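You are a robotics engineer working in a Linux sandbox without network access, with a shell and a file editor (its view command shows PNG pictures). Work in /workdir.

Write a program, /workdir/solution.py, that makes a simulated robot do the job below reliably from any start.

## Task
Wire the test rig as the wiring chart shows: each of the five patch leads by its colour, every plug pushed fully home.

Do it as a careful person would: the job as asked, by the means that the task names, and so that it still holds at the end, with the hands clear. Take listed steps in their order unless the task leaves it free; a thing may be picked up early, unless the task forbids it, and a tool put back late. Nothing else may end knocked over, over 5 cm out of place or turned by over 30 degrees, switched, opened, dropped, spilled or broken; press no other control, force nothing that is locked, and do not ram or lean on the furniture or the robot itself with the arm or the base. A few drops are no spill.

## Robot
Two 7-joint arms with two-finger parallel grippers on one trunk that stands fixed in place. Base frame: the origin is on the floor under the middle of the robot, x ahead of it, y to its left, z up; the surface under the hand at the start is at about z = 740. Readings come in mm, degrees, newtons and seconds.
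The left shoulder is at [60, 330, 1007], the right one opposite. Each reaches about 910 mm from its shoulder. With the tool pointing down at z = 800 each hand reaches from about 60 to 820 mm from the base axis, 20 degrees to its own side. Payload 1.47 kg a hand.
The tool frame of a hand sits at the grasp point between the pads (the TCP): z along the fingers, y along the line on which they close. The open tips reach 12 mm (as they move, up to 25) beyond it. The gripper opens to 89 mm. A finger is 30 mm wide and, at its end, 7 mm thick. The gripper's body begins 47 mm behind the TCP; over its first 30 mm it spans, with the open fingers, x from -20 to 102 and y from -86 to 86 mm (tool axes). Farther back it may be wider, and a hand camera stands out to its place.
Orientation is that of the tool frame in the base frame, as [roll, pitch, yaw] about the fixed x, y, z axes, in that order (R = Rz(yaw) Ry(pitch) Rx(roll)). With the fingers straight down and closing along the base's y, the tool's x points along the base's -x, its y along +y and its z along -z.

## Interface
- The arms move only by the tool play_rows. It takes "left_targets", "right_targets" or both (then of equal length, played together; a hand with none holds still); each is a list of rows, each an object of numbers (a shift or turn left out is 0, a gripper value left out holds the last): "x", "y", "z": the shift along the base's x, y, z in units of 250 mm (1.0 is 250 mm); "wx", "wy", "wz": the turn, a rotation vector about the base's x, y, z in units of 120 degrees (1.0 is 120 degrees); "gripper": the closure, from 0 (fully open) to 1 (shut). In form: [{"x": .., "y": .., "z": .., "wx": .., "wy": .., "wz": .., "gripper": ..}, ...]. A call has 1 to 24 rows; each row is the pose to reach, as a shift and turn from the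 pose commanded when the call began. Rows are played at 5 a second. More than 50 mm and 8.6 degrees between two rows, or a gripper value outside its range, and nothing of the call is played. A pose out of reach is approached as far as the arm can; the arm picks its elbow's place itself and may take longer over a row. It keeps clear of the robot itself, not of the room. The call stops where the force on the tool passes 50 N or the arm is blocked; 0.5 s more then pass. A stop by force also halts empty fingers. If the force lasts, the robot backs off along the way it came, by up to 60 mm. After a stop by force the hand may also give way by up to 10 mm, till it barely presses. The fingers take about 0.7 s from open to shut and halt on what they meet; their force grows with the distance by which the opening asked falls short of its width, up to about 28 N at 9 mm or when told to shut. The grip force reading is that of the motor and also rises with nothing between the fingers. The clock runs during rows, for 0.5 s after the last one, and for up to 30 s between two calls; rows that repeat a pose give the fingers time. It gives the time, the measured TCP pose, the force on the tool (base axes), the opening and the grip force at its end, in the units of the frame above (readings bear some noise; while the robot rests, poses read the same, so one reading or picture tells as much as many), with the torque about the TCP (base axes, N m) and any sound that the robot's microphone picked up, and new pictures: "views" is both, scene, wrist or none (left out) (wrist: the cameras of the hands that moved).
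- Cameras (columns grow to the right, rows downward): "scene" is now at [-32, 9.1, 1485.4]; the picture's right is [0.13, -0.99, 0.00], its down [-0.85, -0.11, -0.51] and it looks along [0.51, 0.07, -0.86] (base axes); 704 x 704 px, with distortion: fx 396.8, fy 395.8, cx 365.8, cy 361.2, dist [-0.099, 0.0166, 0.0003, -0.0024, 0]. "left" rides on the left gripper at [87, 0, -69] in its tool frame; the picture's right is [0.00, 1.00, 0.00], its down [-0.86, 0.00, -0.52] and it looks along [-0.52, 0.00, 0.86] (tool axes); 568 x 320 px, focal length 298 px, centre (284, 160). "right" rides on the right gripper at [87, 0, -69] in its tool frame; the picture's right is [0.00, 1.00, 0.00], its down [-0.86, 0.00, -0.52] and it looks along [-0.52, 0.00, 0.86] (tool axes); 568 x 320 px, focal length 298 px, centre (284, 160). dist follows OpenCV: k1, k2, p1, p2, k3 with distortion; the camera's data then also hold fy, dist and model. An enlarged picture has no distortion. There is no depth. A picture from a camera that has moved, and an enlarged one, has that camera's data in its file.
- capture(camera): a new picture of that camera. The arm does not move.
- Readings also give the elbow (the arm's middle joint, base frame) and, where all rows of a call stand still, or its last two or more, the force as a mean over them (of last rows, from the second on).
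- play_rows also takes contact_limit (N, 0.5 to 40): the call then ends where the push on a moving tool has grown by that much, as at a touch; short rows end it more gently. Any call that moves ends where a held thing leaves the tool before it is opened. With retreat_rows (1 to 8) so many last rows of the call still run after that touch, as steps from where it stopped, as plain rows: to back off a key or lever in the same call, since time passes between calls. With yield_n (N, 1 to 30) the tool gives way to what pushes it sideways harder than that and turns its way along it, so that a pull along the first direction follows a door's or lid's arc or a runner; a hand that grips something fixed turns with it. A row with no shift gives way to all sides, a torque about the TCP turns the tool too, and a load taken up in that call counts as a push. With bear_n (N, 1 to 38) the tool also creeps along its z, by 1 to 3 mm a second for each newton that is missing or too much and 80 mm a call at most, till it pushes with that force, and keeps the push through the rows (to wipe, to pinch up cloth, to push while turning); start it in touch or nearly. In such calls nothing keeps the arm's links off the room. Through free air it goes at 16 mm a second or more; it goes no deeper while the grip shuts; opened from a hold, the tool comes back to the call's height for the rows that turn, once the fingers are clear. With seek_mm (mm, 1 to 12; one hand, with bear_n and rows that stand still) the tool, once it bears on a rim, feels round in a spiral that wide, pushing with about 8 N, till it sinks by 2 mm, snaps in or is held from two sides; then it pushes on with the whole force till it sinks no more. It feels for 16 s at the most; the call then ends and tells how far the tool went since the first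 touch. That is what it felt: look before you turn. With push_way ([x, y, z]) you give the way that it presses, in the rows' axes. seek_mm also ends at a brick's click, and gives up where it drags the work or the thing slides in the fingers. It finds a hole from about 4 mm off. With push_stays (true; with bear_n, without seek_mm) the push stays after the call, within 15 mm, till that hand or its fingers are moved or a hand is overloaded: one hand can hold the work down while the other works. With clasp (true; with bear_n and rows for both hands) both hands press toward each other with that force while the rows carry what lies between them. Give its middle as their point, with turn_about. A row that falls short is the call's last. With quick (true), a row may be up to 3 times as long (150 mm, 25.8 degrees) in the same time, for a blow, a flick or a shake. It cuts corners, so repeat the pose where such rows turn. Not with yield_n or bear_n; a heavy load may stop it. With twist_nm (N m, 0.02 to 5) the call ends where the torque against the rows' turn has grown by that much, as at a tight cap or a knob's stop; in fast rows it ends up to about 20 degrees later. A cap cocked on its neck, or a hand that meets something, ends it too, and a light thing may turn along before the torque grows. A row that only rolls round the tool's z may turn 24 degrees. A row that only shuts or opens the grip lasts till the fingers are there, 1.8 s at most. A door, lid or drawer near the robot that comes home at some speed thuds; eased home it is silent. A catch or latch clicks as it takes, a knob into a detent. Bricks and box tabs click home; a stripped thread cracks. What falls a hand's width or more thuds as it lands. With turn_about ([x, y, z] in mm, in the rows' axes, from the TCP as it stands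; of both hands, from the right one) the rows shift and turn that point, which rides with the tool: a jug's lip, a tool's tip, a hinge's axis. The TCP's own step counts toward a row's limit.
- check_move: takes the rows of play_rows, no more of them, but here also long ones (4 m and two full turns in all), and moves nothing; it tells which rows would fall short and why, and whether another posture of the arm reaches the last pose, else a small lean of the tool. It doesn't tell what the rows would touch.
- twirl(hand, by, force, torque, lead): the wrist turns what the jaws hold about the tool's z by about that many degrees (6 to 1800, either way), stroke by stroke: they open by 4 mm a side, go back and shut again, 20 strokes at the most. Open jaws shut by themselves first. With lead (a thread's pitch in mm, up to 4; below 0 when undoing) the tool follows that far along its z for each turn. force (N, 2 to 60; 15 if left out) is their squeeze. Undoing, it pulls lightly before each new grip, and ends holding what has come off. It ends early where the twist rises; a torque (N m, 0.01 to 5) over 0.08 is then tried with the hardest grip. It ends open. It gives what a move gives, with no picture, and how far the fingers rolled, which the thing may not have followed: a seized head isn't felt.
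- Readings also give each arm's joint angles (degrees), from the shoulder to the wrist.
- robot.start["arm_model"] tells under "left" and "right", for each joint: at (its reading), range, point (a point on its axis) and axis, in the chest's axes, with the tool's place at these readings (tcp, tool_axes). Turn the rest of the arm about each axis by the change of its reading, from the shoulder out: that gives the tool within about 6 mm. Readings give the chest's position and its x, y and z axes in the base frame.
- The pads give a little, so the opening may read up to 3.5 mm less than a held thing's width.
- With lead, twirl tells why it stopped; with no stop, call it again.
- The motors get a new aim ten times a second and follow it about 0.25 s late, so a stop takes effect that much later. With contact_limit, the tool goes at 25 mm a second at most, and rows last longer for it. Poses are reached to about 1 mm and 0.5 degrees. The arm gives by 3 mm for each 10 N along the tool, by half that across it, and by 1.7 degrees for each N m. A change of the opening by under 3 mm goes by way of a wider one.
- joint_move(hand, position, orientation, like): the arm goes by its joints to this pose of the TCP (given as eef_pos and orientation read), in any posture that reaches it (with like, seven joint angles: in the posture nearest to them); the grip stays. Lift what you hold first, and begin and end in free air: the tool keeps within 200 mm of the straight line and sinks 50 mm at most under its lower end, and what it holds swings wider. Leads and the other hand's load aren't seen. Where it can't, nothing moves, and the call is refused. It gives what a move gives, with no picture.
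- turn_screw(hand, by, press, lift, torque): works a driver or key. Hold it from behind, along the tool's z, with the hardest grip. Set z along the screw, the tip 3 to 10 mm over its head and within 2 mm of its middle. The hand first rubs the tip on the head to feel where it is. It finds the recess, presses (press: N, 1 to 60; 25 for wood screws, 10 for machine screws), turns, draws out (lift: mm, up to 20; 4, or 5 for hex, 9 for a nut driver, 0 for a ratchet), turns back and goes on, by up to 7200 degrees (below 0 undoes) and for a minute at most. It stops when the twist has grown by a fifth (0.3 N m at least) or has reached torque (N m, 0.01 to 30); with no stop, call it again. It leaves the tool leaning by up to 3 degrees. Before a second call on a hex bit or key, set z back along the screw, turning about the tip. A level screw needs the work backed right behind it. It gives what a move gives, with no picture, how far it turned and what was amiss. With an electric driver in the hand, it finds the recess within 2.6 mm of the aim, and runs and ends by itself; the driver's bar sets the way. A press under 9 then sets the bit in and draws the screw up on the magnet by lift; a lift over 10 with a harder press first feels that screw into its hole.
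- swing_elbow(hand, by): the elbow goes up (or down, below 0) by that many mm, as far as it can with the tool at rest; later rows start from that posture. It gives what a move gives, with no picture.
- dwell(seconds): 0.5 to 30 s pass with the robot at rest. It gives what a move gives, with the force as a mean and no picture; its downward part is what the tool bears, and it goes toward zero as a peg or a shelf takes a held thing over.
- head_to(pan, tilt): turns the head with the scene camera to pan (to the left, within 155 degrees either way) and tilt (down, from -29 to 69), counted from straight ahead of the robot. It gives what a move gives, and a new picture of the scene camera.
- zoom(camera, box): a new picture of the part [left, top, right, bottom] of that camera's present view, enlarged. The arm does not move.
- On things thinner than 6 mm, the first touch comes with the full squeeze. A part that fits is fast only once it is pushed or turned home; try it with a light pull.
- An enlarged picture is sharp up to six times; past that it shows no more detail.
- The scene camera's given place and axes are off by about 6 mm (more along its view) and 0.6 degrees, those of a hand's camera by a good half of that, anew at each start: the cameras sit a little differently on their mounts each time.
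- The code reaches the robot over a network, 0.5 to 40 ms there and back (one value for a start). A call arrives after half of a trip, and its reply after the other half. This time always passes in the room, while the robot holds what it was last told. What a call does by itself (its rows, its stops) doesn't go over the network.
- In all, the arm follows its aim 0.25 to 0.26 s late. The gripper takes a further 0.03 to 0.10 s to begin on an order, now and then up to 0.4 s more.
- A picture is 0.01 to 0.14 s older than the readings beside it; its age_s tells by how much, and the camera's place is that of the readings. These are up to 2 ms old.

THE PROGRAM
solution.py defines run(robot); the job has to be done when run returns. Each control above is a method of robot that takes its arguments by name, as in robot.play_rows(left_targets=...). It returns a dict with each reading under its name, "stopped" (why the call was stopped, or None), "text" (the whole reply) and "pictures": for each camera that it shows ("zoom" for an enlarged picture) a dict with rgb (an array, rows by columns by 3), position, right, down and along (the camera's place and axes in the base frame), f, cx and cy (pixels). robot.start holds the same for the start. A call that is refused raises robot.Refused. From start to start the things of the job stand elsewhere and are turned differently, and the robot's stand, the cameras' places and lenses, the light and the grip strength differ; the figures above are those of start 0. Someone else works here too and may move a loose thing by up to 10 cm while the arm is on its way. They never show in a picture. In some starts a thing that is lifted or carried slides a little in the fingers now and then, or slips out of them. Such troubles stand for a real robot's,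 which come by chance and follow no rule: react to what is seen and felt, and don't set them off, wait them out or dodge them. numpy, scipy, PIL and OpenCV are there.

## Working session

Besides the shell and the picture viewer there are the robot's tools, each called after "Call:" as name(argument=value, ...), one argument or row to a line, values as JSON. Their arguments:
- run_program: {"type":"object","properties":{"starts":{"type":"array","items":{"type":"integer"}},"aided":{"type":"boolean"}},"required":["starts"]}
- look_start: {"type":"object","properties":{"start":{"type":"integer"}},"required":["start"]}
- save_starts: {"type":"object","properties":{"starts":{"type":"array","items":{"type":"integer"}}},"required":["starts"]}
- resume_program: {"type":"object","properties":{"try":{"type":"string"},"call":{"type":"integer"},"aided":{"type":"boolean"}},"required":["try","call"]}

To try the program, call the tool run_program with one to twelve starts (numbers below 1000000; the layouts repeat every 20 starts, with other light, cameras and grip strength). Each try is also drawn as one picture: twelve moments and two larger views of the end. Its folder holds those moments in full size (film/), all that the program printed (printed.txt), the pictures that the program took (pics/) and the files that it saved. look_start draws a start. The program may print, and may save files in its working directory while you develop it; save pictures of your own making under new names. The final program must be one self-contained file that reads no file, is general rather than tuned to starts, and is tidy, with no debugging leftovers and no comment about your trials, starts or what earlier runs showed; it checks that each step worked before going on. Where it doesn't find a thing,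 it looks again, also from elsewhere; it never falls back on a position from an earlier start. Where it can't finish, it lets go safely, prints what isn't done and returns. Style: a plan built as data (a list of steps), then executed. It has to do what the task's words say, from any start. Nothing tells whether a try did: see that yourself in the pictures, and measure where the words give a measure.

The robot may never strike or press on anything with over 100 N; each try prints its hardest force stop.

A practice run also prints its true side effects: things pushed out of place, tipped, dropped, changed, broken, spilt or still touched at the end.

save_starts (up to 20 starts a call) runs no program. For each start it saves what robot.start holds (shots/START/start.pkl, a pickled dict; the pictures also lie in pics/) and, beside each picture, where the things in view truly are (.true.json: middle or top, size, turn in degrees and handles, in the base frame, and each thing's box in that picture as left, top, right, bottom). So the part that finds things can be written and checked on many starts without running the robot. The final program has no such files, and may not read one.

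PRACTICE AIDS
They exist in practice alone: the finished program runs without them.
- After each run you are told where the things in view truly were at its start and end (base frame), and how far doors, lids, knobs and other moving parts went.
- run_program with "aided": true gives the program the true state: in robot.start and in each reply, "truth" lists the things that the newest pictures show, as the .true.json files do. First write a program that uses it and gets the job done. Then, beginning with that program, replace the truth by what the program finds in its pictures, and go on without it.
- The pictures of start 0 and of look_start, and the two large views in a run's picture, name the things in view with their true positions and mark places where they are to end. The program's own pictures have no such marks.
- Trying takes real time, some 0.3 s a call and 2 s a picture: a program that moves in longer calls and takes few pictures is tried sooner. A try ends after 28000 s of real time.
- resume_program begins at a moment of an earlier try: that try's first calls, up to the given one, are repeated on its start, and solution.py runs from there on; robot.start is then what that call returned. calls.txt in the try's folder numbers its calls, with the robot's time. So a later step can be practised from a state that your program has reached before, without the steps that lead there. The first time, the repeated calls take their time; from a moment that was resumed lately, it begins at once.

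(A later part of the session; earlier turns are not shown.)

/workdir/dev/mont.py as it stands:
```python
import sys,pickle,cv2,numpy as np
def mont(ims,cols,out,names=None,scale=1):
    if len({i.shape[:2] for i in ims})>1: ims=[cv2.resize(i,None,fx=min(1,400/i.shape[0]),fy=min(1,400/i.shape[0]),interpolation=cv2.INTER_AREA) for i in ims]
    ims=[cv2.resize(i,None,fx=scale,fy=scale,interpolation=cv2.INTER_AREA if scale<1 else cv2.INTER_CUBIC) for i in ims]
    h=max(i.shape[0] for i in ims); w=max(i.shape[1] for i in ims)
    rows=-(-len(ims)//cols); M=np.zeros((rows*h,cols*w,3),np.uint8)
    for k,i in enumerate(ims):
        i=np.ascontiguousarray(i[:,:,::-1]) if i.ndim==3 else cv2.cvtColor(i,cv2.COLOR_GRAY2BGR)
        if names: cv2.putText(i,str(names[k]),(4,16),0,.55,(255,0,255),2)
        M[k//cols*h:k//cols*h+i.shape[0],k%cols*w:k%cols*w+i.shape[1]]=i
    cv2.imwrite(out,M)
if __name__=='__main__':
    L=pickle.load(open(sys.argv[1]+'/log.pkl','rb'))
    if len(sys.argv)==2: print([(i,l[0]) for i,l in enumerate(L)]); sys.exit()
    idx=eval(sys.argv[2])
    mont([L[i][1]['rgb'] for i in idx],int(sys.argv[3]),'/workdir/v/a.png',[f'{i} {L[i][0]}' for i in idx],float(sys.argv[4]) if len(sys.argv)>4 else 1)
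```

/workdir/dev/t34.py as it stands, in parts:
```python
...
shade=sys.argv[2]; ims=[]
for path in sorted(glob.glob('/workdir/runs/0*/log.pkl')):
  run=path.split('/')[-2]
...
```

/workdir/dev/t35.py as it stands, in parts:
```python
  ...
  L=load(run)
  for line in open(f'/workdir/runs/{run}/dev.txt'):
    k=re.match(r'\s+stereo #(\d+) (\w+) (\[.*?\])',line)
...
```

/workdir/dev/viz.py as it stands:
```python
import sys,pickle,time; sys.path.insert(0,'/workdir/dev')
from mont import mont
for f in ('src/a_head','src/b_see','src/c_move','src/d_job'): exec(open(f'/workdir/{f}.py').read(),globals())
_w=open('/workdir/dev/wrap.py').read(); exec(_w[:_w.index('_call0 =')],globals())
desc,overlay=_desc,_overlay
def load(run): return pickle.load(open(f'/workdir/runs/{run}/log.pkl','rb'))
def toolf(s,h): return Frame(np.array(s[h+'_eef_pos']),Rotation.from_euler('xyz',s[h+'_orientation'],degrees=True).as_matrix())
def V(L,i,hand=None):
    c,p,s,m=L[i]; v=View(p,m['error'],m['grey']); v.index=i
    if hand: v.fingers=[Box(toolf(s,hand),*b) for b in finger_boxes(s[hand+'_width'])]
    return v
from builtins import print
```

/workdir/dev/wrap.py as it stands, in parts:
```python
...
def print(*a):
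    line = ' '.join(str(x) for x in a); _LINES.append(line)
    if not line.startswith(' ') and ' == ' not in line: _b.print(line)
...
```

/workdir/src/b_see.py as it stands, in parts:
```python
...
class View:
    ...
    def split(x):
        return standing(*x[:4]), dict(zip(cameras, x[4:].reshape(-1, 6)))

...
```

Call:
run_program(
  starts=[156,161,104,110],
  aided=true,
)

```text
start 156: the program ran to its end; ended at 903 s after 670 calls; force stops 0; side effects: none; picture: runs/025_start156/film.png
truly, at the start (base frame, mm): red patch lead middle [423.0, 419.0, 748.0]; red banana plug middle [318.0, 432.0, 751.0], turned -86.0 degrees; red banana plug middle [320.0, 393.0, 751.0], turned -87.0 degrees; black patch lead middle [428.0, 343.0, 748.0]; black banana plug middle [322.0, 357.0, 751.0], turned -86.0 degrees; black banana plug middle [325.0, 317.0, 751.0], turned -87.0 degrees; green patch lead middle [433.0, 267.0, 748.0]; green banana plug middle [327.0, 281.0, 751.0], turned -86.0 degrees; green banana plug middle [329.0, 241.0, 751.0], turned -87.0 degrees; yellow patch lead middle [377.0, -291.0, 748.0]; yellow banana plug middle [273.0, -264.0, 751.0], turned -93.0 degrees; yellow banana plug middle [271.0, -304.0, 751.0], turned -94.0 degrees; blue patch lead middle [372.0, -367.0, 748.0]; blue banana plug middle [269.0, -340.0, 751.0], turned -93.0 degrees; blue banana plug middle [266.0, -380.0, 751.0], turned -94.0 degrees; first lead tray middle [396.0, 341.0, 744.0], turned -86.0 degrees
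truly, at the end (base frame, mm): red patch lead middle [420.0, 141.0, 846.0]; red banana plug middle [437.0, 39.0, 807.0], turned -180.0 degrees; red banana plug middle [408.0, 164.0, 827.0], turned -49.0 degrees; black patch lead middle [436.0, 70.0, 906.0]; black banana plug middle [402.0, 41.0, 807.0], turned 178.0 degrees; black banana plug middle [406.0, 116.0, 827.0], turned -94.0 degrees; green patch lead middle [390.0, 82.0, 867.0]; green banana plug middle [371.0, 142.0, 827.0], turned -77.0 degrees; green banana plug middle [366.0, 6.0, 807.0], turned -2.0 degrees; yellow patch lead middle [453.0, -122.0, 889.0]; yellow banana plug middle [434.0, -53.0, 807.0], turned -93.0 degrees; yellow banana plug middle [398.0, -171.0, 807.0], turned -106.0 degrees; blue patch lead middle [413.0, -99.0, 889.0]; blue banana plug middle [382.0, -51.0, 807.0], turned 179.0 degrees; blue banana plug middle [362.0, -118.0, 807.0], turned -93.0 degrees; second lead tray middle [340.0, -365.0, 744.0], turned -94.0 degrees
connect red SUPPLY +: the plug left the fingers
connect red SUPPLY +: the red plug was not felt to go home in SUPPLY +
connect red SUPPLY +: the red plug was not felt to go home in SUPPLY +
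connect red SUPPLY +: the red plug was not felt to go home in SUPPLY +
connect red SUPPLY +: the red plug was not felt to go home in SUPPLY +
connect red SUPPLY +: the red plug was not felt to go home in SUPPLY +
All five leads are connected.
calls 604 pictures 100 cpu 108

start 161: the program ran to its end; ended at 504 s after 347 calls; force stops 0; side effects: none; picture: runs/025_start161/film.png
truly, at the start (base frame, mm): red patch lead middle [407.0, 428.0, 748.0]; red banana plug middle [301.0, 442.0, 751.0], turned -86.0 degrees; red banana plug middle [303.0, 402.0, 751.0], turned -87.0 degrees; black patch lead middle [411.0, 352.0, 748.0]; black banana plug middle [305.0, 366.0, 751.0], turned -86.0 degrees; black banana plug middle [308.0, 326.0, 751.0], turned -87.0 degrees; green patch lead middle [416.0, 276.0, 748.0]; green banana plug middle [310.0, 290.0, 751.0], turned -86.0 degrees; green banana plug middle [312.0, 250.0, 751.0], turned -87.0 degrees; yellow patch lead middle [434.0, -299.0, 748.0]; yellow banana plug middle [334.0, -264.0, 751.0], turned -98.0 degrees; yellow banana plug middle [328.0, -303.0, 751.0], turned -99.0 degrees; blue patch lead middle [423.0, -374.0, 748.0]; blue banana plug middle [322.0, -339.0, 751.0], turned -98.0 degrees; blue banana plug middle [317.0, -378.0, 751.0], turned -99.0 degrees; test rig middle [420.0, -10.0, 783.0], turned -90.0 degrees
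truly, at the end (base frame, mm): red patch lead middle [465.0, 110.0, 887.0]; red banana plug middle [442.0, 38.0, 807.0], turned -179.0 degrees; red banana plug middle [408.0, 162.0, 827.0], turned -75.0 degrees; black patch lead middle [454.0, 84.0, 875.0]; black banana plug middle [407.0, 38.0, 807.0], turned -180.0 degrees; black banana plug middle [408.0, 114.0, 827.0], turned -90.0 degrees; green patch lead middle [396.0, 85.0, 871.0]; green banana plug middle [372.0, 138.0, 827.0], turned -75.0 degrees; green banana plug middle [372.0, 2.0, 807.0], turned 0.0 degrees; yellow patch lead middle [469.0, -131.0, 868.0]; yellow banana plug middle [442.0, -54.0, 807.0], turned 179.0 degrees; yellow banana plug middle [410.0, -174.0, 807.0], turned -105.0 degrees; blue patch lead middle [420.0, -105.0, 890.0]; blue banana plug middle [390.0, -54.0, 807.0], turned -180.0 degrees; blue banana plug middle [372.0, -122.0, 807.0], turned -105.0 degrees; white banana plug middle [312.0, -415.0, 751.0], turned -105.0 degrees
All five leads are connected.
calls 302 pictures 70 cpu 87

start 104: the program ran to its end; ended at 520 s after 364 calls; force stops 0; side effects: none; picture: runs/025_start104/film.png
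truly, at the start (base frame, mm): red patch lead middle [483.0, 464.0, 748.0]; red banana plug middle [379.0, 487.0, 751.0], turned -92.0 degrees; red banana plug middle [378.0, 447.0, 751.0], turned -92.0 degrees; black patch lead middle [481.0, 388.0, 748.0]; black banana plug middle [377.0, 411.0, 751.0], turned -92.0 degrees; black banana plug middle [375.0, 371.0, 751.0], turned -92.0 degrees; green patch lead middle [479.0, 312.0, 748.0]; green banana plug middle [374.0, 335.0, 751.0], turned -92.0 degrees; green banana plug middle [373.0, 295.0, 751.0], turned -92.0 degrees; yellow patch lead middle [475.0, -245.0, 748.0]; yellow banana plug middle [372.0, -217.0, 751.0], turned -94.0 degrees; yellow banana plug middle [370.0, -257.0, 751.0], turned -94.0 degrees; blue patch lead middle [470.0, -320.0, 748.0]; blue banana plug middle [367.0, -293.0, 751.0], turned -94.0 degrees; blue banana plug middle [364.0, -332.0, 751.0], turned -94.0 degrees; test rig middle [470.0, 40.0, 783.0], turned -90.0 degrees
truly, at the end (base frame, mm): red patch lead middle [474.0, 179.0, 859.0]; red banana plug middle [492.0, 88.0, 807.0], turned -90.0 degrees; red banana plug middle [458.0, 212.0, 827.0], turned -74.0 degrees; black patch lead middle [478.0, 114.0, 864.0]; black banana plug middle [457.0, 88.0, 807.0], turned 97.0 degrees; black banana plug middle [458.0, 164.0, 827.0], turned -90.0 degrees; green patch lead middle [432.0, 135.0, 859.0]; green banana plug middle [422.0, 188.0, 827.0], turned -75.0 degrees; green banana plug middle [422.0, 52.0, 807.0], turned 90.0 degrees; yellow patch lead middle [513.0, -71.0, 890.0]; yellow banana plug middle [492.0, -4.0, 807.0], turned -91.0 degrees; yellow banana plug middle [460.0, -124.0, 807.0], turned -90.0 degrees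; blue patch lead middle [478.0, -50.0, 873.0]; blue banana plug middle [440.0, -4.0, 807.0], turned 179.0 degrees; blue banana plug middle [422.0, -72.0, 807.0], turned -91.0 degrees; white banana plug middle [361.0, -368.0, 751.0], turned -94.0 degrees
All five leads are connected.
calls 319 pictures 72 cpu 81

start 110: the program ran to its end; ended at 500 s after 343 calls; force stops 0; side effects: none; picture: runs/025_start110/film.png
truly, at the start (base frame, mm): red patch lead middle [439.0, 361.0, 748.0]; red banana plug middle [336.0, 386.0, 751.0], turned -93.0 degrees; red banana plug middle [334.0, 346.0, 751.0], turned -93.0 degrees; black patch lead middle [436.0, 285.0, 748.0]; black banana plug middle [332.0, 310.0, 751.0], turned -93.0 degrees; black banana plug middle [330.0, 270.0, 751.0], turned -93.0 degrees; green patch lead middle [432.0, 209.0, 748.0]; green banana plug middle [328.0, 234.0, 751.0], turned -93.0 degrees; green banana plug middle [326.0, 194.0, 751.0], turned -93.0 degrees; yellow patch lead middle [360.0, -336.0, 748.0]; yellow banana plug middle [255.0, -319.0, 751.0], turned -88.0 degrees; yellow banana plug middle [256.0, -359.0, 751.0], turned -88.0 degrees; blue patch lead middle [363.0, -412.0, 748.0]; blue banana plug middle [257.0, -395.0, 751.0], turned -88.0 degrees; blue banana plug middle [258.0, -435.0, 751.0], turned -88.0 degrees; test rig middle [420.0, -60.0, 783.0], turned -90.0 degrees
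truly, at the end (base frame, mm): red patch lead middle [461.0, 54.0, 897.0]; red banana plug middle [442.0, -12.0, 807.0], turned 180.0 degrees; red banana plug middle [408.0, 112.0, 827.0], turned -91.0 degrees; black patch lead middle [455.0, 30.0, 881.0]; black banana plug middle [407.0, -12.0, 807.0], turned -179.0 degrees; black banana plug middle [408.0, 64.0, 827.0], turned -90.0 degrees; green patch lead middle [415.0, 19.0, 892.0]; green banana plug middle [372.0, 88.0, 827.0], turned -90.0 degrees; green banana plug middle [372.0, -48.0, 807.0], turned -90.0 degrees; yellow patch lead middle [465.0, -186.0, 866.0]; yellow banana plug middle [442.0, -104.0, 807.0], turned -180.0 degrees; yellow banana plug middle [410.0, -224.0, 807.0], turned -120.0 degrees; blue patch lead middle [423.0, -156.0, 883.0]; blue banana plug middle [390.0, -104.0, 807.0], turned 165.0 degrees; blue banana plug middle [372.0, -172.0, 807.0], turned -105.0 degrees; second lead tray middle [331.0, -413.0, 744.0], turned -88.0 degrees
All five leads are connected.
calls 298 pictures 70 cpu 84
```

```bash
cd /workdir; sed -n "/== connect ('red', 'SUPPLY +')/,/== connect ('red', 'BRI/p" runs/025_start156/dev.txt | cut -c1-220; for s in 161 104 110; do grep pressed runs/025_start$s/dev.txt; done
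```

```text
147.4 call 99 == connect ('red', 'SUPPLY +') cpu 21
147.4 call 99 == park ('right',) cpu 22
    150.5 r n13 [350.1, -259.2, 1025.4, -1.5, 0.3, -20.0] F [-0.4, -0.2, 0.2] w 24.2 0.0 q [176, 56, -163, 154, 13, 61, -175] el 1211 right hand out of reach, approached as far as the arm can: row 9 (row 9: joint 1, 7 at
  stereo #25 red [320.0, 392.0, 752.0] true [([318.0, 432.0, 751.0], -86.0, 90), ([320.0, 393.0, 751.0], -87.0, 90)]
     found c[319.5, 393.2, 752.9] psi 3 tilt 92.2 roll -2 [0.89, 0.83] clutter 0.015
     found c[317.2, 432.7, 752.2] psi 4 tilt 90.8 roll 1 [0.83, 0.88] clutter 0.116
  refit #27 c[320.4, 393.1, 752.2] psi 3 tilt 91.6 roll -2 [0.98] true [([320.0, 393.0, 751.0], -87.0, 90)]
  closed left pose [342.0, 394.0, 771.0, 3.0, -0.0, 62.0] nominal [-8.2  0.  25.3] held [-8.4  0.  24.2] w 12.9 true [([320.0, 392.0, 752.0], -87.0, 90)]
    178.7 l n22 [309.0, 391.9, 925.0, 1.8, 0.1, 33.6] F [0.1, -0.1, -0.4] w 0.0 17.9 q [73, -42, -72, 132, -28, 100, -155] el 1238 stopped in row 13 (left hand): the held thing left the tool
  after SUPPLY + [406.9 164.8 815.3] [([315.0, 433.0, 751.0], -91.0, 90), ([308.0, 393.0, 751.0], -94.0, 90)]
connect red SUPPLY +: the plug left the fingers
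178.7 call 116 == recover () cpu 26
181.5 call 118 == park ('left',) cpu 26
184.0 call 120 == connect ('red', 'SUPPLY +') cpu 26
184.0 call 120 == look_round () cpu 26
  rig now [413.5  -7.5 740.3] -1.81
  stereo #31 red [312.0, 392.0, 752.0] true [([315.0, 433.0, 751.0], -91.0, 90), ([308.0, 393.0, 751.0], -94.0, 90)]
     found c[314.5, 432.8, 752.2] psi -0 tilt 90.7 roll 3 [0.85, 0.88] clutter 0.11
     found c[308.3, 393.3, 751.5] psi -4 tilt 88.3 roll 0 [0.86, 0.85] clutter 0.014
  refit #33 c[308.0, 393.3, 752.1] psi -4 tilt 88.6 roll -0 [0.97] true [([308.0, 393.0, 751.0], -94.0, 90)]
  closed left pose [328.0, 392.0, 772.0, -4.0, 0.0, 59.0] nominal [-8.2  0.  25.3] held [-9.4 -0.  25.1] w 13.2 true [([308.0, 394.0, 752.0], -95.0, 90)]
  way in left yaw 15 gate rise 10 cramp 0
  grip #34 c[406.3, 165.2, 862.7] psi -4 tilt 2.1 roll -17 [0.96 0.93] true [([407.0, 165.0, 862.0], -77.0, 2)] held [-9.8  0.6 24.7] slant 58.3 anchors [[0.3, 0.5, -0.0], [0.1, -0.6, 0.0]]
   settled 0 [-0.5 -0.2 -0.4]
   probe False [ 0.1  0.2 -9. ]
    231.8 l n8 [386.9, 157.9, 847.0, 13.6, 0.0, -32.8] F [-6.24, 3.09, 17.19] w 13.5 22.3 q [22, -15, 12, 160, -63, 23, -76] el 1304 heard: snap
   pressed 20 clearance 2.4 True sunk 6.1 F [-5.2, 2.5, 17.6] T [0.39, -0.19, 0.07]
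   pressed 20 clearance 2.4 True sunk 0.0 F [-6.1, 2.0, 20.4] T [0.35, -0.17, 0.05]
  after SUPPLY + [406.9 164.8 815.3] [([290.0, 111.0, 760.0], -176.0, 46), ([408.0, 164.0, 829.0], -76.0, 2)]
237.5 call 151 == connect ('red', 'BRIDGE DC +') cpu 34
578.2 call 348 == connect ('red', 'SUPPLY +') cpu 91
578.2 call 348 == examine ('SUPPLY +',) cpu 91
  standing #78 red ([0.4, -0.0, 4.6], [0.93, 0.94])
  refit #80 c[406.7, 164.7, 831.5] psi -49 tilt 0.6 roll 2 [0.92] true [([408.0, 164.0, 830.0], -50.0, 0)]
  closed left pose [394.0, 177.0, 852.0, -45.0, 0.0, -29.0] nominal [-6.5  0.  24.3] held [-6.8 -0.  23.8] w 13.1 true [([408.0, 165.0, 830.0], -45.0, 2)]
   pressed 20 clearance 3.9 False sunk 3.3 F [-6.3, 3.8, 18.9] T [-0.15, -0.04, -0.05]
   pressed 20 clearance 3.5 False sunk 1.9 F [-6.9, 5.9, 20.4] T [-0.15, -0.07, -0.01]
   pressed 22 clearance 3.7 False sunk 2.1 F [-5.0, 5.5, 21.4] T [-0.16, -0.14, -0.02]
   pressed 22 clearance 2.5 False sunk 3.0 F [-5.2, 5.5, 20.5] T [-0.19, -0.11, 0.02]
   pressed 25 clearance 4.0 False sunk 2.0 F [-7.0, 6.8, 26.1] T [-0.26, -0.16, -0.02]
   pressed 22 clearance 4.5 False sunk 1.7 F [-5.1, 4.5, 21.9] T [-0.18, -0.08, 0.01]
  after SUPPLY + [406.9 164.8 815.3] [([437.0, 39.0, 807.0], 179.0, 0), ([408.0, 164.0, 829.0], -43.0, 2)]
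connect red SUPPLY +: the red plug was not felt to go home in SUPPLY +
635.6 call 393 == recover () cpu 93
637.9 call 395 == park ('left',) cpu 93
641.5 call 397 == connect ('red', 'SUPPLY +') cpu 93
641.5 call 397 == examine ('SUPPLY +',) cpu 93
  standing #81 red ([0.7, 0.1, 4.0], [0.89, 0.89])
  refit #83 c[407.1, 164.7, 830.9] psi 13 tilt 1.3 roll -34 [0.89] true [([408.0, 164.0, 829.0], -43.0, 2)]
  closed left pose [395.0, 178.0, 852.0, -47.0, -1.0, -29.0] nominal [-6.5  0.  24.3] held [-6.5  0.  25.1] w 13.2 true [([408.0, 164.0, 829.0], -47.0, 1)]
   pressed 20 clearance 5.1 False sunk 2.8 F [-4.4, 3.5, 18.7] T [-0.14, -0.12, -0.04]
   pressed 20 clearance 3.1 False sunk 2.3 F [-4.8, 4.3, 18.2] T [-0.11, -0.09, -0.05]
   pressed 22 clearance 3.5 False sunk 2.3 F [-6.5, 5.6, 21.9] T [-0.18, -0.08, -0.03]
   pressed 22 clearance 4.5 False sunk 2.0 F [-5.9, 4.2, 21.4] T [-0.2, -0.08, -0.09]
   pressed 25 clearance 4.3 False sunk 2.3 F [-6.8, 6.5, 24.2] T [-0.23, -0.17, 0.01]
   pressed 22 clearance 3.4 False sunk 2.2 F [-5.6, 4.9, 21.8] T [-0.2, -0.09, -0.02]
  after SUPPLY + [406.9 164.8 815.3] [([437.0, 39.0, 807.0], 179.0, 0), ([408.0, 164.0, 829.0], -46.0, 2)]
connect red SUPPLY +: the red plug was not felt to go home in SUPPLY +
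697.8 call 442 == recover () cpu 94
700.2 call 444 == park ('left',) cpu 94
703.9 call 446 == connect ('red', 'SUPPLY +') cpu 94
703.9 call 446 == examine ('SUPPLY +',) cpu 94
  standing #84 red ([0.9, -0.1, 3.9], [0.88, 0.8])
  refit #86 c[407.3, 164.7, 830.3] psi 25 tilt 1.3 roll -20 [0.9] true [([408.0, 164.0, 829.0], -46.0, 2)]
  closed left pose [395.0, 178.0, 851.0, -46.0, -1.0, -30.0] nominal [-6.5  0.  24.3] held [-6.2  0.  25.2] w 13.4 true [([408.0, 164.0, 829.0], -44.0, 2)]
   pressed 20 clearance 5.2 False sunk 2.4 F [-5.2, 5.0, 20.7] T [-0.16, -0.12, -0.03]
   pressed 20 clearance 2.7 False sunk 3.2 F [-7.5, 5.0, 19.5] T [-0.12, -0.08, -0.01]
   pressed 22 clearance 3.9 False sunk 2.2 F [-5.7, 4.6, 21.5] T [-0.15, -0.12, -0.03]
   pressed 22 clearance 4.4 False sunk 1.9 F [-9.1, 4.4, 23.2] T [-0.14, -0.01, -0.05]
   pressed 25 clearance 4.0 False sunk 2.2 F [-7.5, 4.1, 25.4] T [-0.12, -0.06, -0.02]
   pressed 22 clearance 4.3 False sunk 1.9 F [-7.1, 5.5, 23.3] T [-0.1, 0.0, -0.03]
  after SUPPLY + [406.9 164.8 815.3] [([437.0, 39.0, 807.0], 180.0, 0), ([408.0, 164.0, 829.0], -48.0, 2)]
connect red SUPPLY +: the red plug was not felt to go home in SUPPLY +
759.8 call 490 == recover () cpu 95
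763.0 call 492 == park ('left',) cpu 95
766.7 call 494 == connect ('red', 'SUPPLY +') cpu 95
766.7 call 494 == examine ('SUPPLY +',) cpu 95
  standing #87 red ([0.6, -0.0, 3.4], [0.93, 0.91])
  refit #89 c[407.1, 165.1, 829.6] psi 14 tilt 1.5 roll -31 [0.94] true [([408.0, 164.0, 829.0], -48.0, 2)]
  closed left pose [395.0, 178.0, 851.0, -46.0, -1.0, -29.0] nominal [-6.5  0.  24.3] held [-6.6 -0.  24.7] w 13.3 true [([409.0, 164.0, 829.0], -46.0, 3)]
   pressed 20 clearance 4.1 False sunk 2.1 F [-7.2, 6.5, 20.5] T [-0.11, -0.13, -0.02]
   pressed 20 clearance 5.8 False sunk 0.8 F [-6.8, 4.9, 19.9] T [-0.16, -0.07, -0.03]
   pressed 22 clearance 5.6 False sunk 0.8 F [-5.6, 4.7, 19.6] T [-0.12, -0.17, -0.03]
   pressed 22 clearance 5.5 False sunk 0.7 F [-7.3, 5.4, 22.5] T [-0.14, -0.07, -0.01]
   pressed 25 clearance 5.0 False sunk 0.7 F [-5.9, 7.2, 24.5] T [-0.18, -0.17, 0.01]
   pressed 22 clearance 4.5 False sunk 1.8 F [-6.1, 6.4, 20.9] T [-0.17, -0.1, 0.0]
  after SUPPLY + [406.9 164.8 815.3] [([437.0, 39.0, 807.0], -180.0, 0), ([408.0, 164.0, 829.0], -46.0, 2)]
connect red SUPPLY +: the red plug was not felt to go home in SUPPLY +
824.3 call 538 == recover () cpu 97
826.5 call 540 == park ('left',) cpu 97
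830.2 call 542 == connect ('red', 'SUPPLY +') cpu 97
830.2 call 542 == examine ('SUPPLY +',) cpu 97
  standing #90 red ([0.7, -0.3, 3.6], [0.89, 0.86])
  refit #92 c[405.4, 166.4, 826.4] psi -29 tilt 2.7 roll 18 [0.77] true [([408.0, 164.0, 829.0], -46.0, 2)]
  closed left pose [394.0, 179.0, 848.0, -48.0, -1.0, -27.0] nominal [-6.5  0.  24.3] held [-5.2 -0.  24.6] w 13.2 true [([408.0, 164.0, 829.0], -47.0, 2)]
   pressed 20 clearance 3.0 False sunk 1.4 F [-3.8, 4.7, 19.2] T [-0.13, -0.11, 0.05]
   pressed 20 clearance 3.7 False sunk 1.8 F [-6.2, 4.8, 19.0] T [-0.15, -0.05, -0.05]
   pressed 22 clearance 5.7 False sunk 0.6 F [-6.9, 4.2, 22.5] T [-0.23, -0.04, -0.07]
   pressed 22 clearance 6.1 False sunk 0.4 F [-5.9, 5.0, 21.9] T [-0.17, -0.09, -0.03]
   pressed 25 clearance 4.8 False sunk 1.0 F [-7.5, 4.2, 24.0] T [-0.34, -0.13, -0.06]
   pressed 22 clearance 3.5 False sunk 1.8 F [-6.6, 6.1, 22.8] T [-0.2, -0.09, 0.01]
  after SUPPLY + [406.9 164.8 815.3] [([437.0, 39.0, 807.0], -180.0, 0), ([408.0, 164.0, 827.0], -49.0, 1)]
connect red SUPPLY +: the red plug was not felt to go home in SUPPLY +
887.0 call 587 == recover () cpu 98
889.3 call 589 == park ('left',) cpu 98
893.0 call 591 == connect ('red', 'SUPPLY +') cpu 98
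893.0 call 591 == examine ('SUPPLY +',) cpu 98
  standing #93 red ([0.5, -0.3, 1.5], [0.93, 0.86])
  after SUPPLY + [406.9 164.8 815.3] [([437.0, 39.0, 807.0], -180.0, 0), ([408.0, 164.0, 827.0], -49.0, 1)]
898.7 call 597 == inspect () cpu 98
  rig now [413.5  -7.5 740.3] -1.81
  standing #96 yellow ([-0.2, 0.2, 0.2], [0.0, 0.74, 0.9, 0.96])
  standing #96 yellow ([-0.3, 0.0, 0.4], [0.0, 0.36, 0.93, 0.92])
  standing #96 red ([-0.3, 0.4, 0.1], [0.77, 0.07, 0.0, 0.73])
  standing #96 black ([0.1, 0.2, 0.2], [0.79, 0.95, 0.0, 0.43])
  standing #96 black ([0.1, 0.1, -0.0], [0.87, 0.43, 0.0, 0.56])
  standing #96 blue ([-0.2, 0.2, 0.2], [0.0, 0.92, 0.87, 0.78])
  standing #96 blue ([-0.1, 0.2, -0.2], [0.0, 0.36, 0.93, 0.56])
  standing #96 green ([-0.1, 0.2, 0.8], [0.92, 0.97, 0.0, 0.78])
  standing #96 green ([-0.2, 0.2, 1.1], [0.93, 0.91, 0.94, 0.83])
  standing #96 red ([0.6, -0.2, -0.3], [0.76, 0.78, 0.0, 0.4])
All five leads are connected.
calls 604 pictures 100 cpu 108
   pressed 20 clearance 2.9 True sunk 8.9 F [-6.2, -3.7, 19.9] T [-0.24, -0.14, -0.14]
   pressed 20 clearance 2.8 True sunk 0.1 F [-6.2, -3.4, 21.3] T [-0.22, -0.23, -0.12]
   pressed 20 clearance -0.2 True sunk 8.1 F [-6.8, -6.3, 22.3] T [-0.13, -0.17, -0.06]
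   pressed 20 clearance 6.4 True sunk 0.6 F [-6.7, -6.2, 20.7] T [-0.15, -0.22, -0.13]
   pressed 22 clearance 6.2 True sunk 0.2 F [-4.8, -6.8, 22.6] T [-0.15, -0.35, -0.09]
   pressed 20 clearance 2.0 True sunk 8.9 F [-6.7, 5.4, 19.9] T [0.21, -0.18, 0.16]
   pressed 20 clearance 1.9 True sunk 0.1 F [-2.9, 4.8, 20.0] T [0.2, -0.22, 0.07]
   pressed 20 clearance 0.7 True sunk 8.2 F [-5.9, 6.8, 20.6] T [0.15, -0.15, 0.12]
   pressed 20 clearance 6.4 True sunk 0.4 F [-4.4, 6.0, 21.1] T [0.15, -0.16, 0.07]
   pressed 20 clearance 3.8 True sunk 8.6 F [-3.1, 3.9, 20.0] T [0.13, -0.21, 0.05]
   pressed 20 clearance 3.6 True sunk 0.2 F [-4.5, 4.1, 20.0] T [0.1, -0.23, 0.1]
   pressed 20 clearance 1.0 True sunk 8.4 F [-4.4, 6.4, 19.2] T [0.16, -0.24, 0.17]
   pressed 20 clearance 0.9 True sunk 0.1 F [-3.2, 5.2, 20.7] T [0.15, -0.33, 0.1]
   pressed 20 clearance 2.3 True sunk 9.0 F [-5.8, -4.6, 18.4] T [-0.2, -0.2, -0.12]
   pressed 20 clearance 2.3 True sunk 0.0 F [-4.4, -4.8, 18.8] T [-0.2, -0.26, -0.14]
   pressed 20 clearance 1.9 True sunk 8.9 F [-4.3, -6.9, 20.2] T [-0.2, -0.23, -0.1]
   pressed 20 clearance 1.8 True sunk 0.1 F [-3.6, -5.8, 20.8] T [-0.14, -0.28, -0.08]
   pressed 20 clearance 2.0 True sunk 8.1 F [-5.3, 7.7, 20.4] T [0.35, -0.15, 0.17]
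   pressed 20 clearance 1.8 True sunk 0.2 F [-4.7, 6.3, 21.2] T [0.26, -0.23, 0.15]
   pressed 20 clearance 1.4 True sunk 7.9 F [-5.0, 8.1, 20.1] T [0.2, -0.23, 0.1]
   pressed 20 clearance 1.4 True sunk 0.0 F [-2.9, 6.2, 19.2] T [0.18, -0.26, 0.13]
   pressed 20 clearance 2.6 True sunk 7.7 F [-6.9, -4.1, 19.7] T [-0.14, -0.16, -0.12]
   pressed 20 clearance 2.6 True sunk 0.0 F [-6.4, -3.8, 19.0] T [-0.14, -0.19, -0.09]
   pressed 20 clearance 4.1 True sunk 8.9 F [-5.8, -6.1, 19.1] T [-0.2, -0.2, -0.13]
   pressed 20 clearance 4.0 True sunk 0.1 F [-5.2, -4.8, 19.3] T [-0.15, -0.23, -0.12]
   pressed 20 clearance 3.6 True sunk 8.9 F [-7.4, 3.0, 19.6] T [0.24, -0.05, 0.07]
   pressed 20 clearance 3.5 True sunk 0.1 F [-5.9, 2.8, 19.9] T [0.23, -0.13, 0.09]
   pressed 20 clearance 4.1 True sunk 7.6 F [-7.3, 6.2, 18.9] T [0.16, -0.02, 0.09]
   pressed 20 clearance 4.0 True sunk 0.1 F [-6.3, 5.3, 20.1] T [0.11, -0.11, 0.07]
   pressed 20 clearance 1.6 True sunk 9.6 F [-7.0, 2.4, 18.2] T [0.15, -0.15, 0.06]
   pressed 20 clearance 1.5 True sunk 0.1 F [-6.0, 2.4, 18.9] T [0.13, -0.19, 0.1]
   pressed 20 clearance 1.6 True sunk 9.1 F [-5.7, 4.3, 20.6] T [0.08, -0.47, 0.16]
   pressed 20 clearance 1.6 True sunk 0.1 F [-3.6, 4.6, 19.5] T [0.13, -0.54, 0.16]
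   pressed 20 clearance 3.7 True sunk 8.8 F [-5.7, -7.8, 20.4] T [-0.25, -0.12, -0.19]
   pressed 20 clearance 3.6 True sunk 0.1 F [-3.8, -6.1, 20.3] T [-0.2, -0.18, -0.14]
   pressed 20 clearance 1.2 True sunk 8.5 F [-6.3, -5.2, 18.7] T [-0.16, -0.12, -0.12]
   pressed 20 clearance 1.2 True sunk 0.0 F [-5.0, -4.9, 20.8] T [-0.22, -0.12, -0.09]
   pressed 20 clearance 2.6 True sunk 8.1 F [-7.0, 6.0, 19.6] T [0.22, -0.05, 0.18]
   pressed 20 clearance 2.5 True sunk 0.1 F [-5.2, 4.6, 18.9] T [0.19, -0.09, 0.15]
   pressed 20 clearance 1.0 True sunk 7.5 F [-5.5, 5.4, 19.3] T [0.18, -0.18, 0.08]
   pressed 20 clearance 1.0 True sunk 0.0 F [-4.8, 5.1, 18.7] T [0.13, -0.15, 0.1]
   pressed 20 clearance 4.4 True sunk 9.6 F [-9.5, -4.5, 20.5] T [-0.33, -0.01, -0.2]
   pressed 20 clearance 4.4 True sunk 0.0 F [-8.5, -4.0, 22.4] T [-0.31, -0.08, -0.19]
   pressed 20 clearance 2.9 True sunk 8.7 F [-6.8, -4.2, 18.0] T [-0.09, -0.04, -0.08]
   pressed 20 clearance 2.8 True sunk 0.1 F [-5.3, -4.2, 20.5] T [-0.06, -0.11, -0.05]
   pressed 20 clearance 5.2 True sunk 9.9 F [-8.4, 5.4, 19.8] T [0.13, -0.12, 0.1]
   pressed 20 clearance 5.2 True sunk 0.0 F [-7.2, 4.6, 21.4] T [0.14, -0.17, 0.09]
   pressed 20 clearance 3.9 True sunk 8.6 F [-6.6, 6.5, 18.9] T [0.21, -0.16, 0.09]
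   pressed 20 clearance 3.8 True sunk 0.1 F [-3.2, 4.6, 19.5] T [0.18, -0.19, 0.11]
   pressed 20 clearance 2.9 True sunk 7.3 F [-7.9, 6.6, 20.4] T [0.13, -0.13, 0.11]
   pressed 20 clearance 2.8 True sunk 0.1 F [-6.9, 6.2, 21.3] T [0.14, -0.22, 0.13]
   pressed 20 clearance 2.7 True sunk 7.8 F [-4.8, 6.9, 19.2] T [0.2, -0.04, 0.1]
   pressed 20 clearance 2.6 True sunk 0.1 F [-4.4, 4.3, 19.7] T [0.12, -0.12, 0.12]
   pressed 20 clearance 4.3 True sunk 7.7 F [-7.2, -5.2, 19.1] T [-0.2, -0.05, -0.12]
   pressed 20 clearance 4.3 True sunk 0.0 F [-4.9, -2.6, 17.4] T [-0.13, -0.15, -0.1]
   pressed 20 clearance 4.4 True sunk 8.2 F [-5.0, -5.5, 18.8] T [-0.23, -0.19, -0.13]
   pressed 20 clearance 4.4 True sunk 0.0 F [-4.7, -2.9, 18.9] T [-0.16, -0.23, -0.11]
   pressed 20 clearance 5.2 True sunk 8.0 F [-6.0, 5.5, 19.3] T [0.17, -0.13, 0.1]
   pressed 20 clearance 5.1 True sunk 0.1 F [-4.7, 6.1, 20.6] T [0.18, -0.17, 0.12]
   pressed 20 clearance 3.8 True sunk 7.8 F [-3.2, 5.9, 18.6] T [0.17, -0.24, 0.14]
   pressed 20 clearance 3.8 True sunk 0.0 F [-2.5, 4.4, 18.8] T [0.17, -0.2, 0.11]
```

```bash
cd /workdir; sed -n "/== inspect/,/578.2 call 348 == connect/p" runs/025_start156/dev.txt | head -20 | cut -c1-200; python3 dev/mont.py runs/025_start156 "[34,35,78,79,80,93]" 2 1.2; python3 - <<'EOF'
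import pickle,numpy as np
L=pickle.load(open('runs/025_start156/log.pkl','rb'))
last=None
for i,l in enumerate(L):
    t=[(t['centre'],t['yaw'],t['tilt']) for t in l[3]['truth'] if t['name']=='red banana plug' and t['centre'][1]>140]
    if t!=last: print(i,l[0],l[3]['step'],t)
    last=t
EOF
```

```text
554.1 call 334 == inspect () cpu 81
  rig now [413.5  -7.5 740.3] -1.81
  standing #72 yellow ([-0.1, 0.3, 0.0], [0.0, 0.68, 0.94, 0.96])
  standing #72 yellow ([-0.2, 0.1, 0.2], [0.0, 0.34, 0.91, 0.88])
  standing #72 red ([0.5, 0.3, 3.3], [0.9, 0.74, 0.0, 0.3])
559.0 call 341 == examine ('SUPPLY +',) cpu 85
  standing #76 red ([0.4, 0.0, 4.2], [0.94, 0.94])
  standing #72 red ([-0.2, 0.4, 0.0], [0.76, 0.06, 0.0, 0.77])
  standing #72 black ([0.1, 0.2, -0.0], [0.73, 0.91, 0.0, 0.46])
  standing #72 black ([0.1, 0.2, -0.3], [0.89, 0.44, 0.0, 0.51])
  standing #72 blue ([0.0, 0.3, 0.1], [0.0, 0.92, 0.88, 0.75])
  standing #72 blue ([-0.1, 0.4, 0.3], [0.0, 0.34, 0.9, 0.56])
  standing #72 green ([0.1, 0.3, 0.7], [0.93, 0.92, 0.0, 0.8])
  standing #72 green ([-0.1, 0.1, 0.8], [0.93, 0.92, 0.96, 0.7])
578.2 call 348 == connect ('red', 'SUPPLY +') cpu 91
898.7 call 597 == inspect () cpu 98
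  rig now [413.5  -7.5 740.3] -1.81
  standing #96 yellow ([-0.2, 0.2, 0.2], [0.0, 0.74, 0.9, 0.96])
  standing #96 yellow ([-0.3, 0.0, 0.4], [0.0, 0.36, 0.93, 0.92])
  standing #96 red ([-0.3, 0.4, 0.1], [0.77, 0.07, 0.0, 0.73])
0 scene None [([318.0, 432.0, 751.0], -86.0, 90), ([320.0, 393.0, 751.0], -87.0, 90)]
28 scene ('connect', 'red', 'SUPPLY +') [([315.0, 433.0, 751.0], -91.0, 90), ([308.0, 393.0, 751.0], -94.0, 90)]
34 left ('connect', 'red', 'SUPPLY +') [([407.0, 165.0, 862.0], -77.0, 2)]
36 left ('connect', 'red', 'BRIDGE DC +') [([408.0, 164.0, 829.0], -76.0, 2)]
39 left ('connect', 'red', 'BRIDGE DC +') [([408.0, 164.0, 830.0], -50.0, 1)]
51 right ('connect', 'blue', 'LOAD COM') [([408.0, 164.0, 830.0], -50.0, 0)]
81 left ('connect', 'red', 'SUPPLY +') [([408.0, 164.0, 829.0], -43.0, 2)]
84 left ('connect', 'red', 'SUPPLY +') [([408.0, 164.0, 829.0], -46.0, 2)]
87 left ('connect', 'red', 'SUPPLY +') [([408.0, 164.0, 829.0], -48.0, 2)]
90 left ('connect', 'red', 'SUPPLY +') [([408.0, 164.0, 829.0], -46.0, 2)]
93 left ('connect', 'red', 'SUPPLY +') [([408.0, 164.0, 827.0], -49.0, 1)]
```

View /workdir/v/a.png

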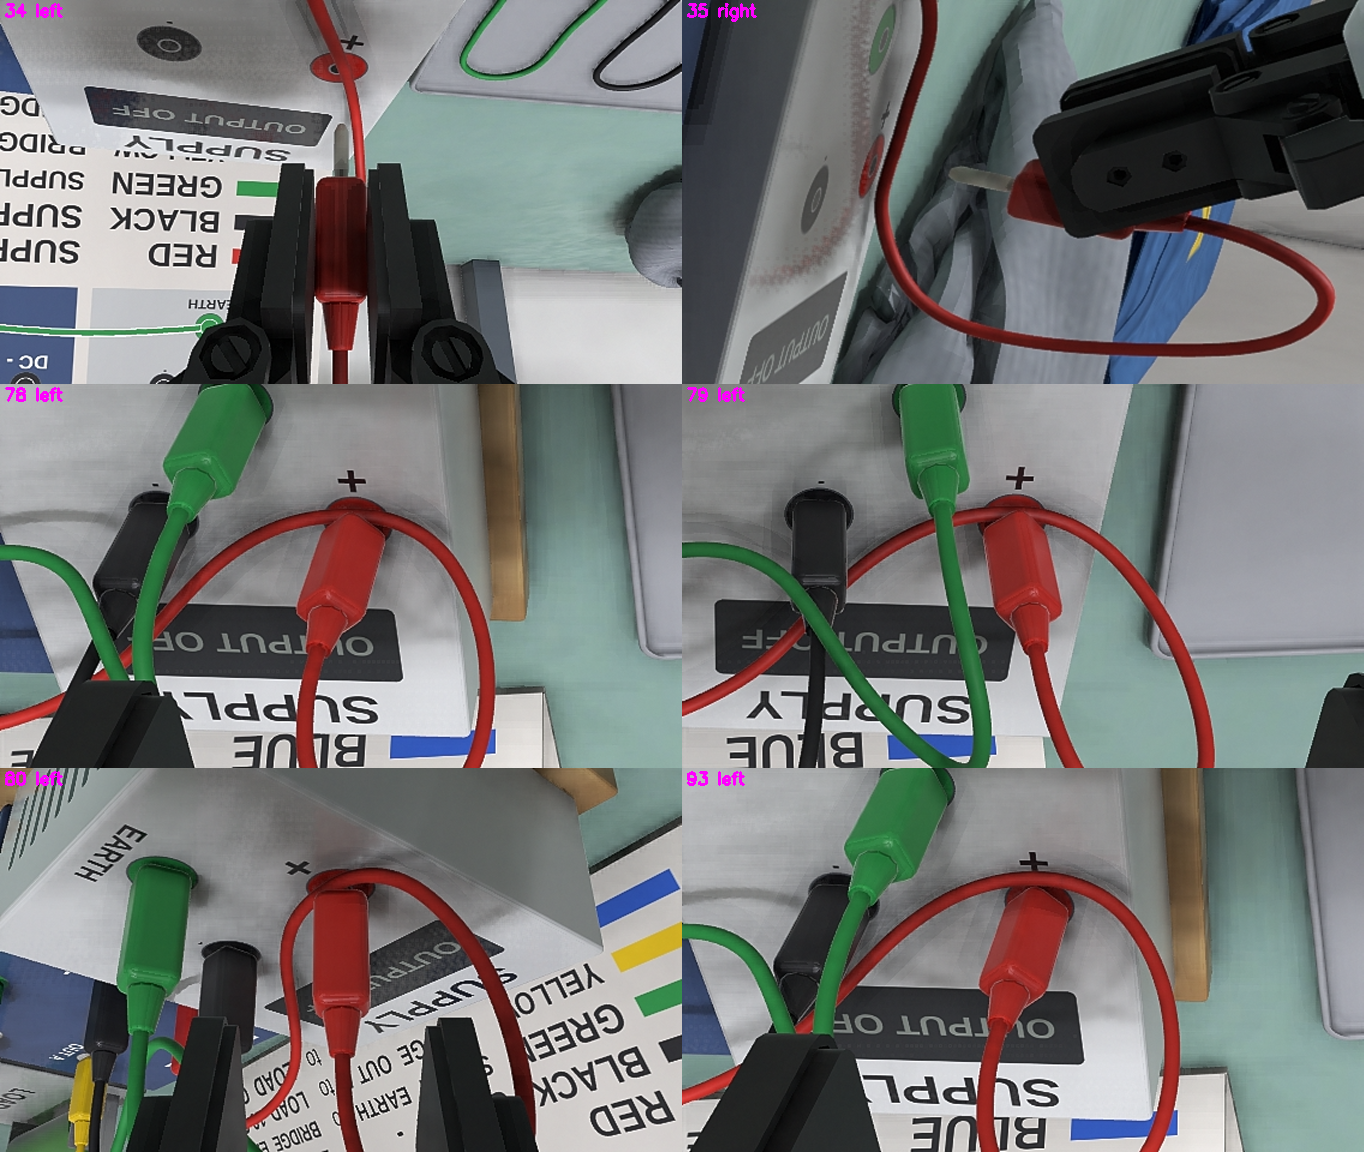

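```bash
cd /workdir; cat > dev/t36.py <<'EOF'
# the hover pictures round the socket, for one socket over many runs
from viz import *
import glob,re
ims=[]
for path in sorted(glob.glob('/workdir/runs/0*/log.pkl')):
    run=path.split('/')[-2]
    if run[:3] not in sys.argv[1].split(','): continue
    L=load(run); yaw=None
    for line in open(f'/workdir/runs/{run}/dev.txt'):
        k=re.search(r'way in \w+ yaw (\S+)',line)
        if k: yaw=k[1]; continue
        k=re.match(r'\s+grip #(\d+)',line)
        if not k or yaw is None: continue
        i=int(k[1]); st=L[i][3]['step']
        if st[2]==sys.argv[2]:
            im=cv2.resize(L[i+int(sys.argv[3])][1]['rgb'],None,fx=.5,fy=.5,interpolation=cv2.INTER_AREA)
            cv2.putText(im,f'{run[-3:]} {i} yaw {yaw}',(3,14),0,.5,(255,0,255),2); ims.append(im)
        yaw=None
mont(ims,5,'v/a.png')
EOF
python3 dev/t36.py 023,024,025 "SUPPLY +" 1
```

```text
(no output)
```

View /workdir/v/a.png

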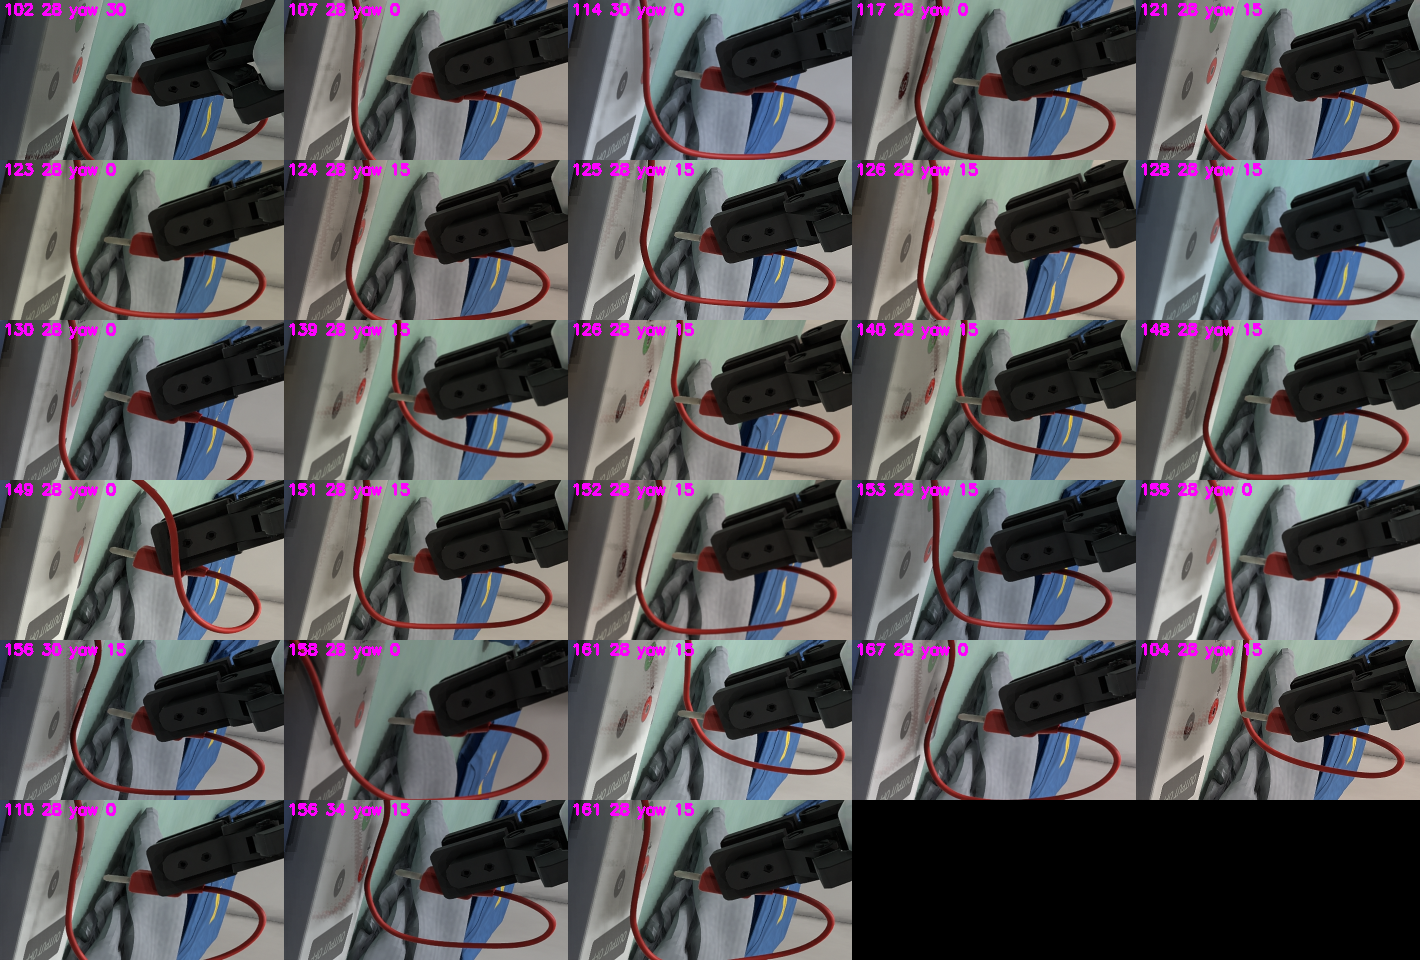

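```bash
cd /workdir; python3 dev/t36.py 023,024,025 "SUPPLY +" 0
```

```text
(no output)
```

View /workdir/v/a.png

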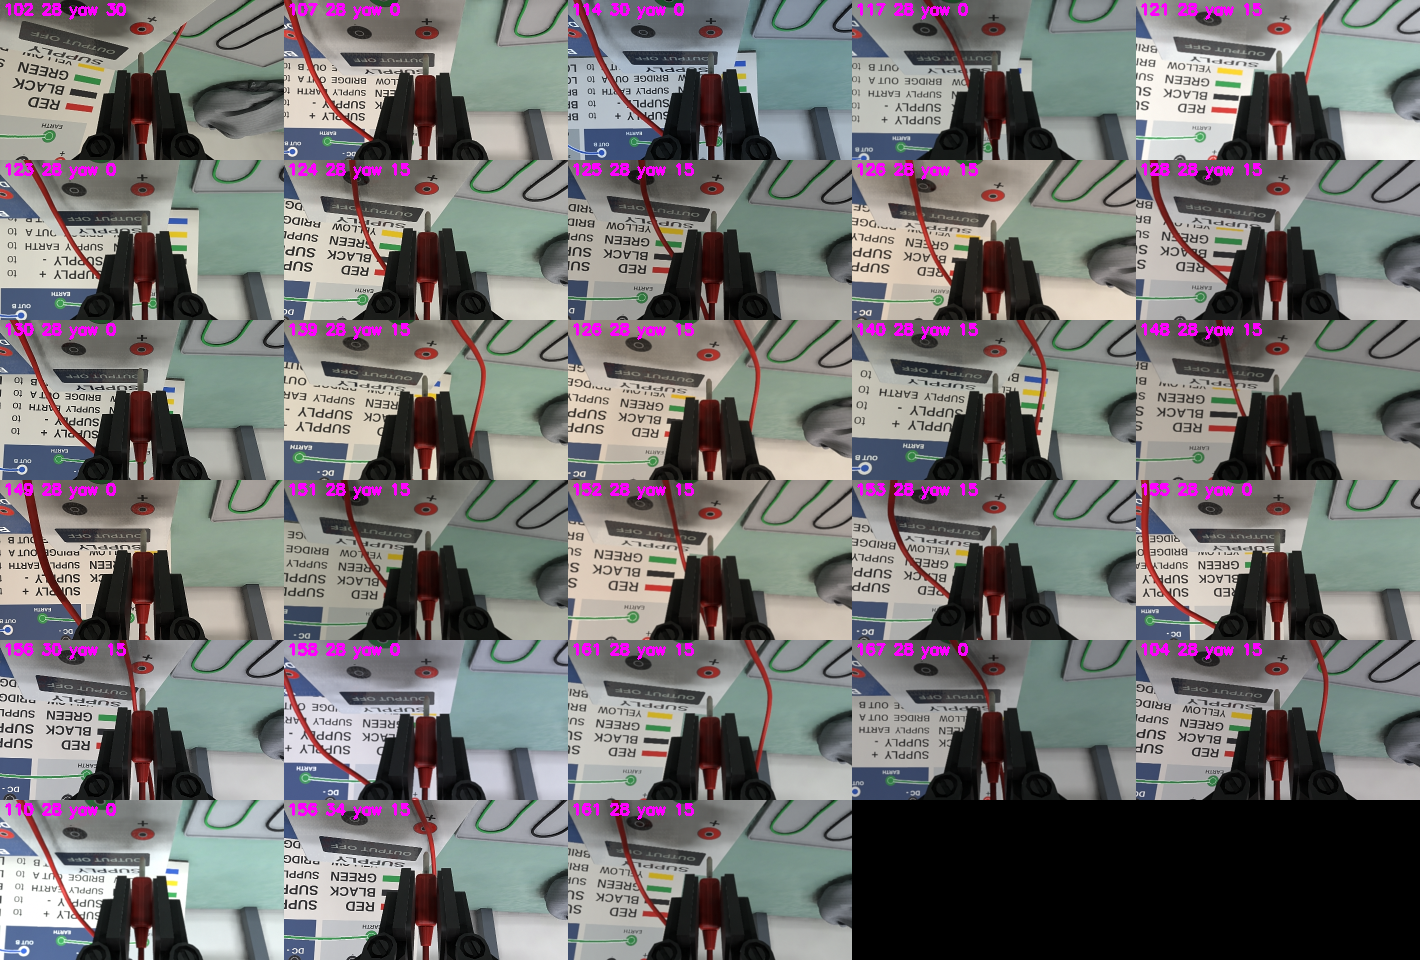

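```bash
cd /workdir; python3 dev/t36.py 023,024,025 "SUPPLY -" 0; cp v/a.png v/b.png;  python3 dev/t36.py 023,024,025 "SUPPLY EARTH" 0; cp v/a.png v/c.png; python3 dev/t36.py 023,024,025 "LOAD 10 OHM" 0; cp v/a.png v/d.png;  python3 dev/t36.py 023,024,025 "LOAD COM" 0
```

```text
(no output)
```

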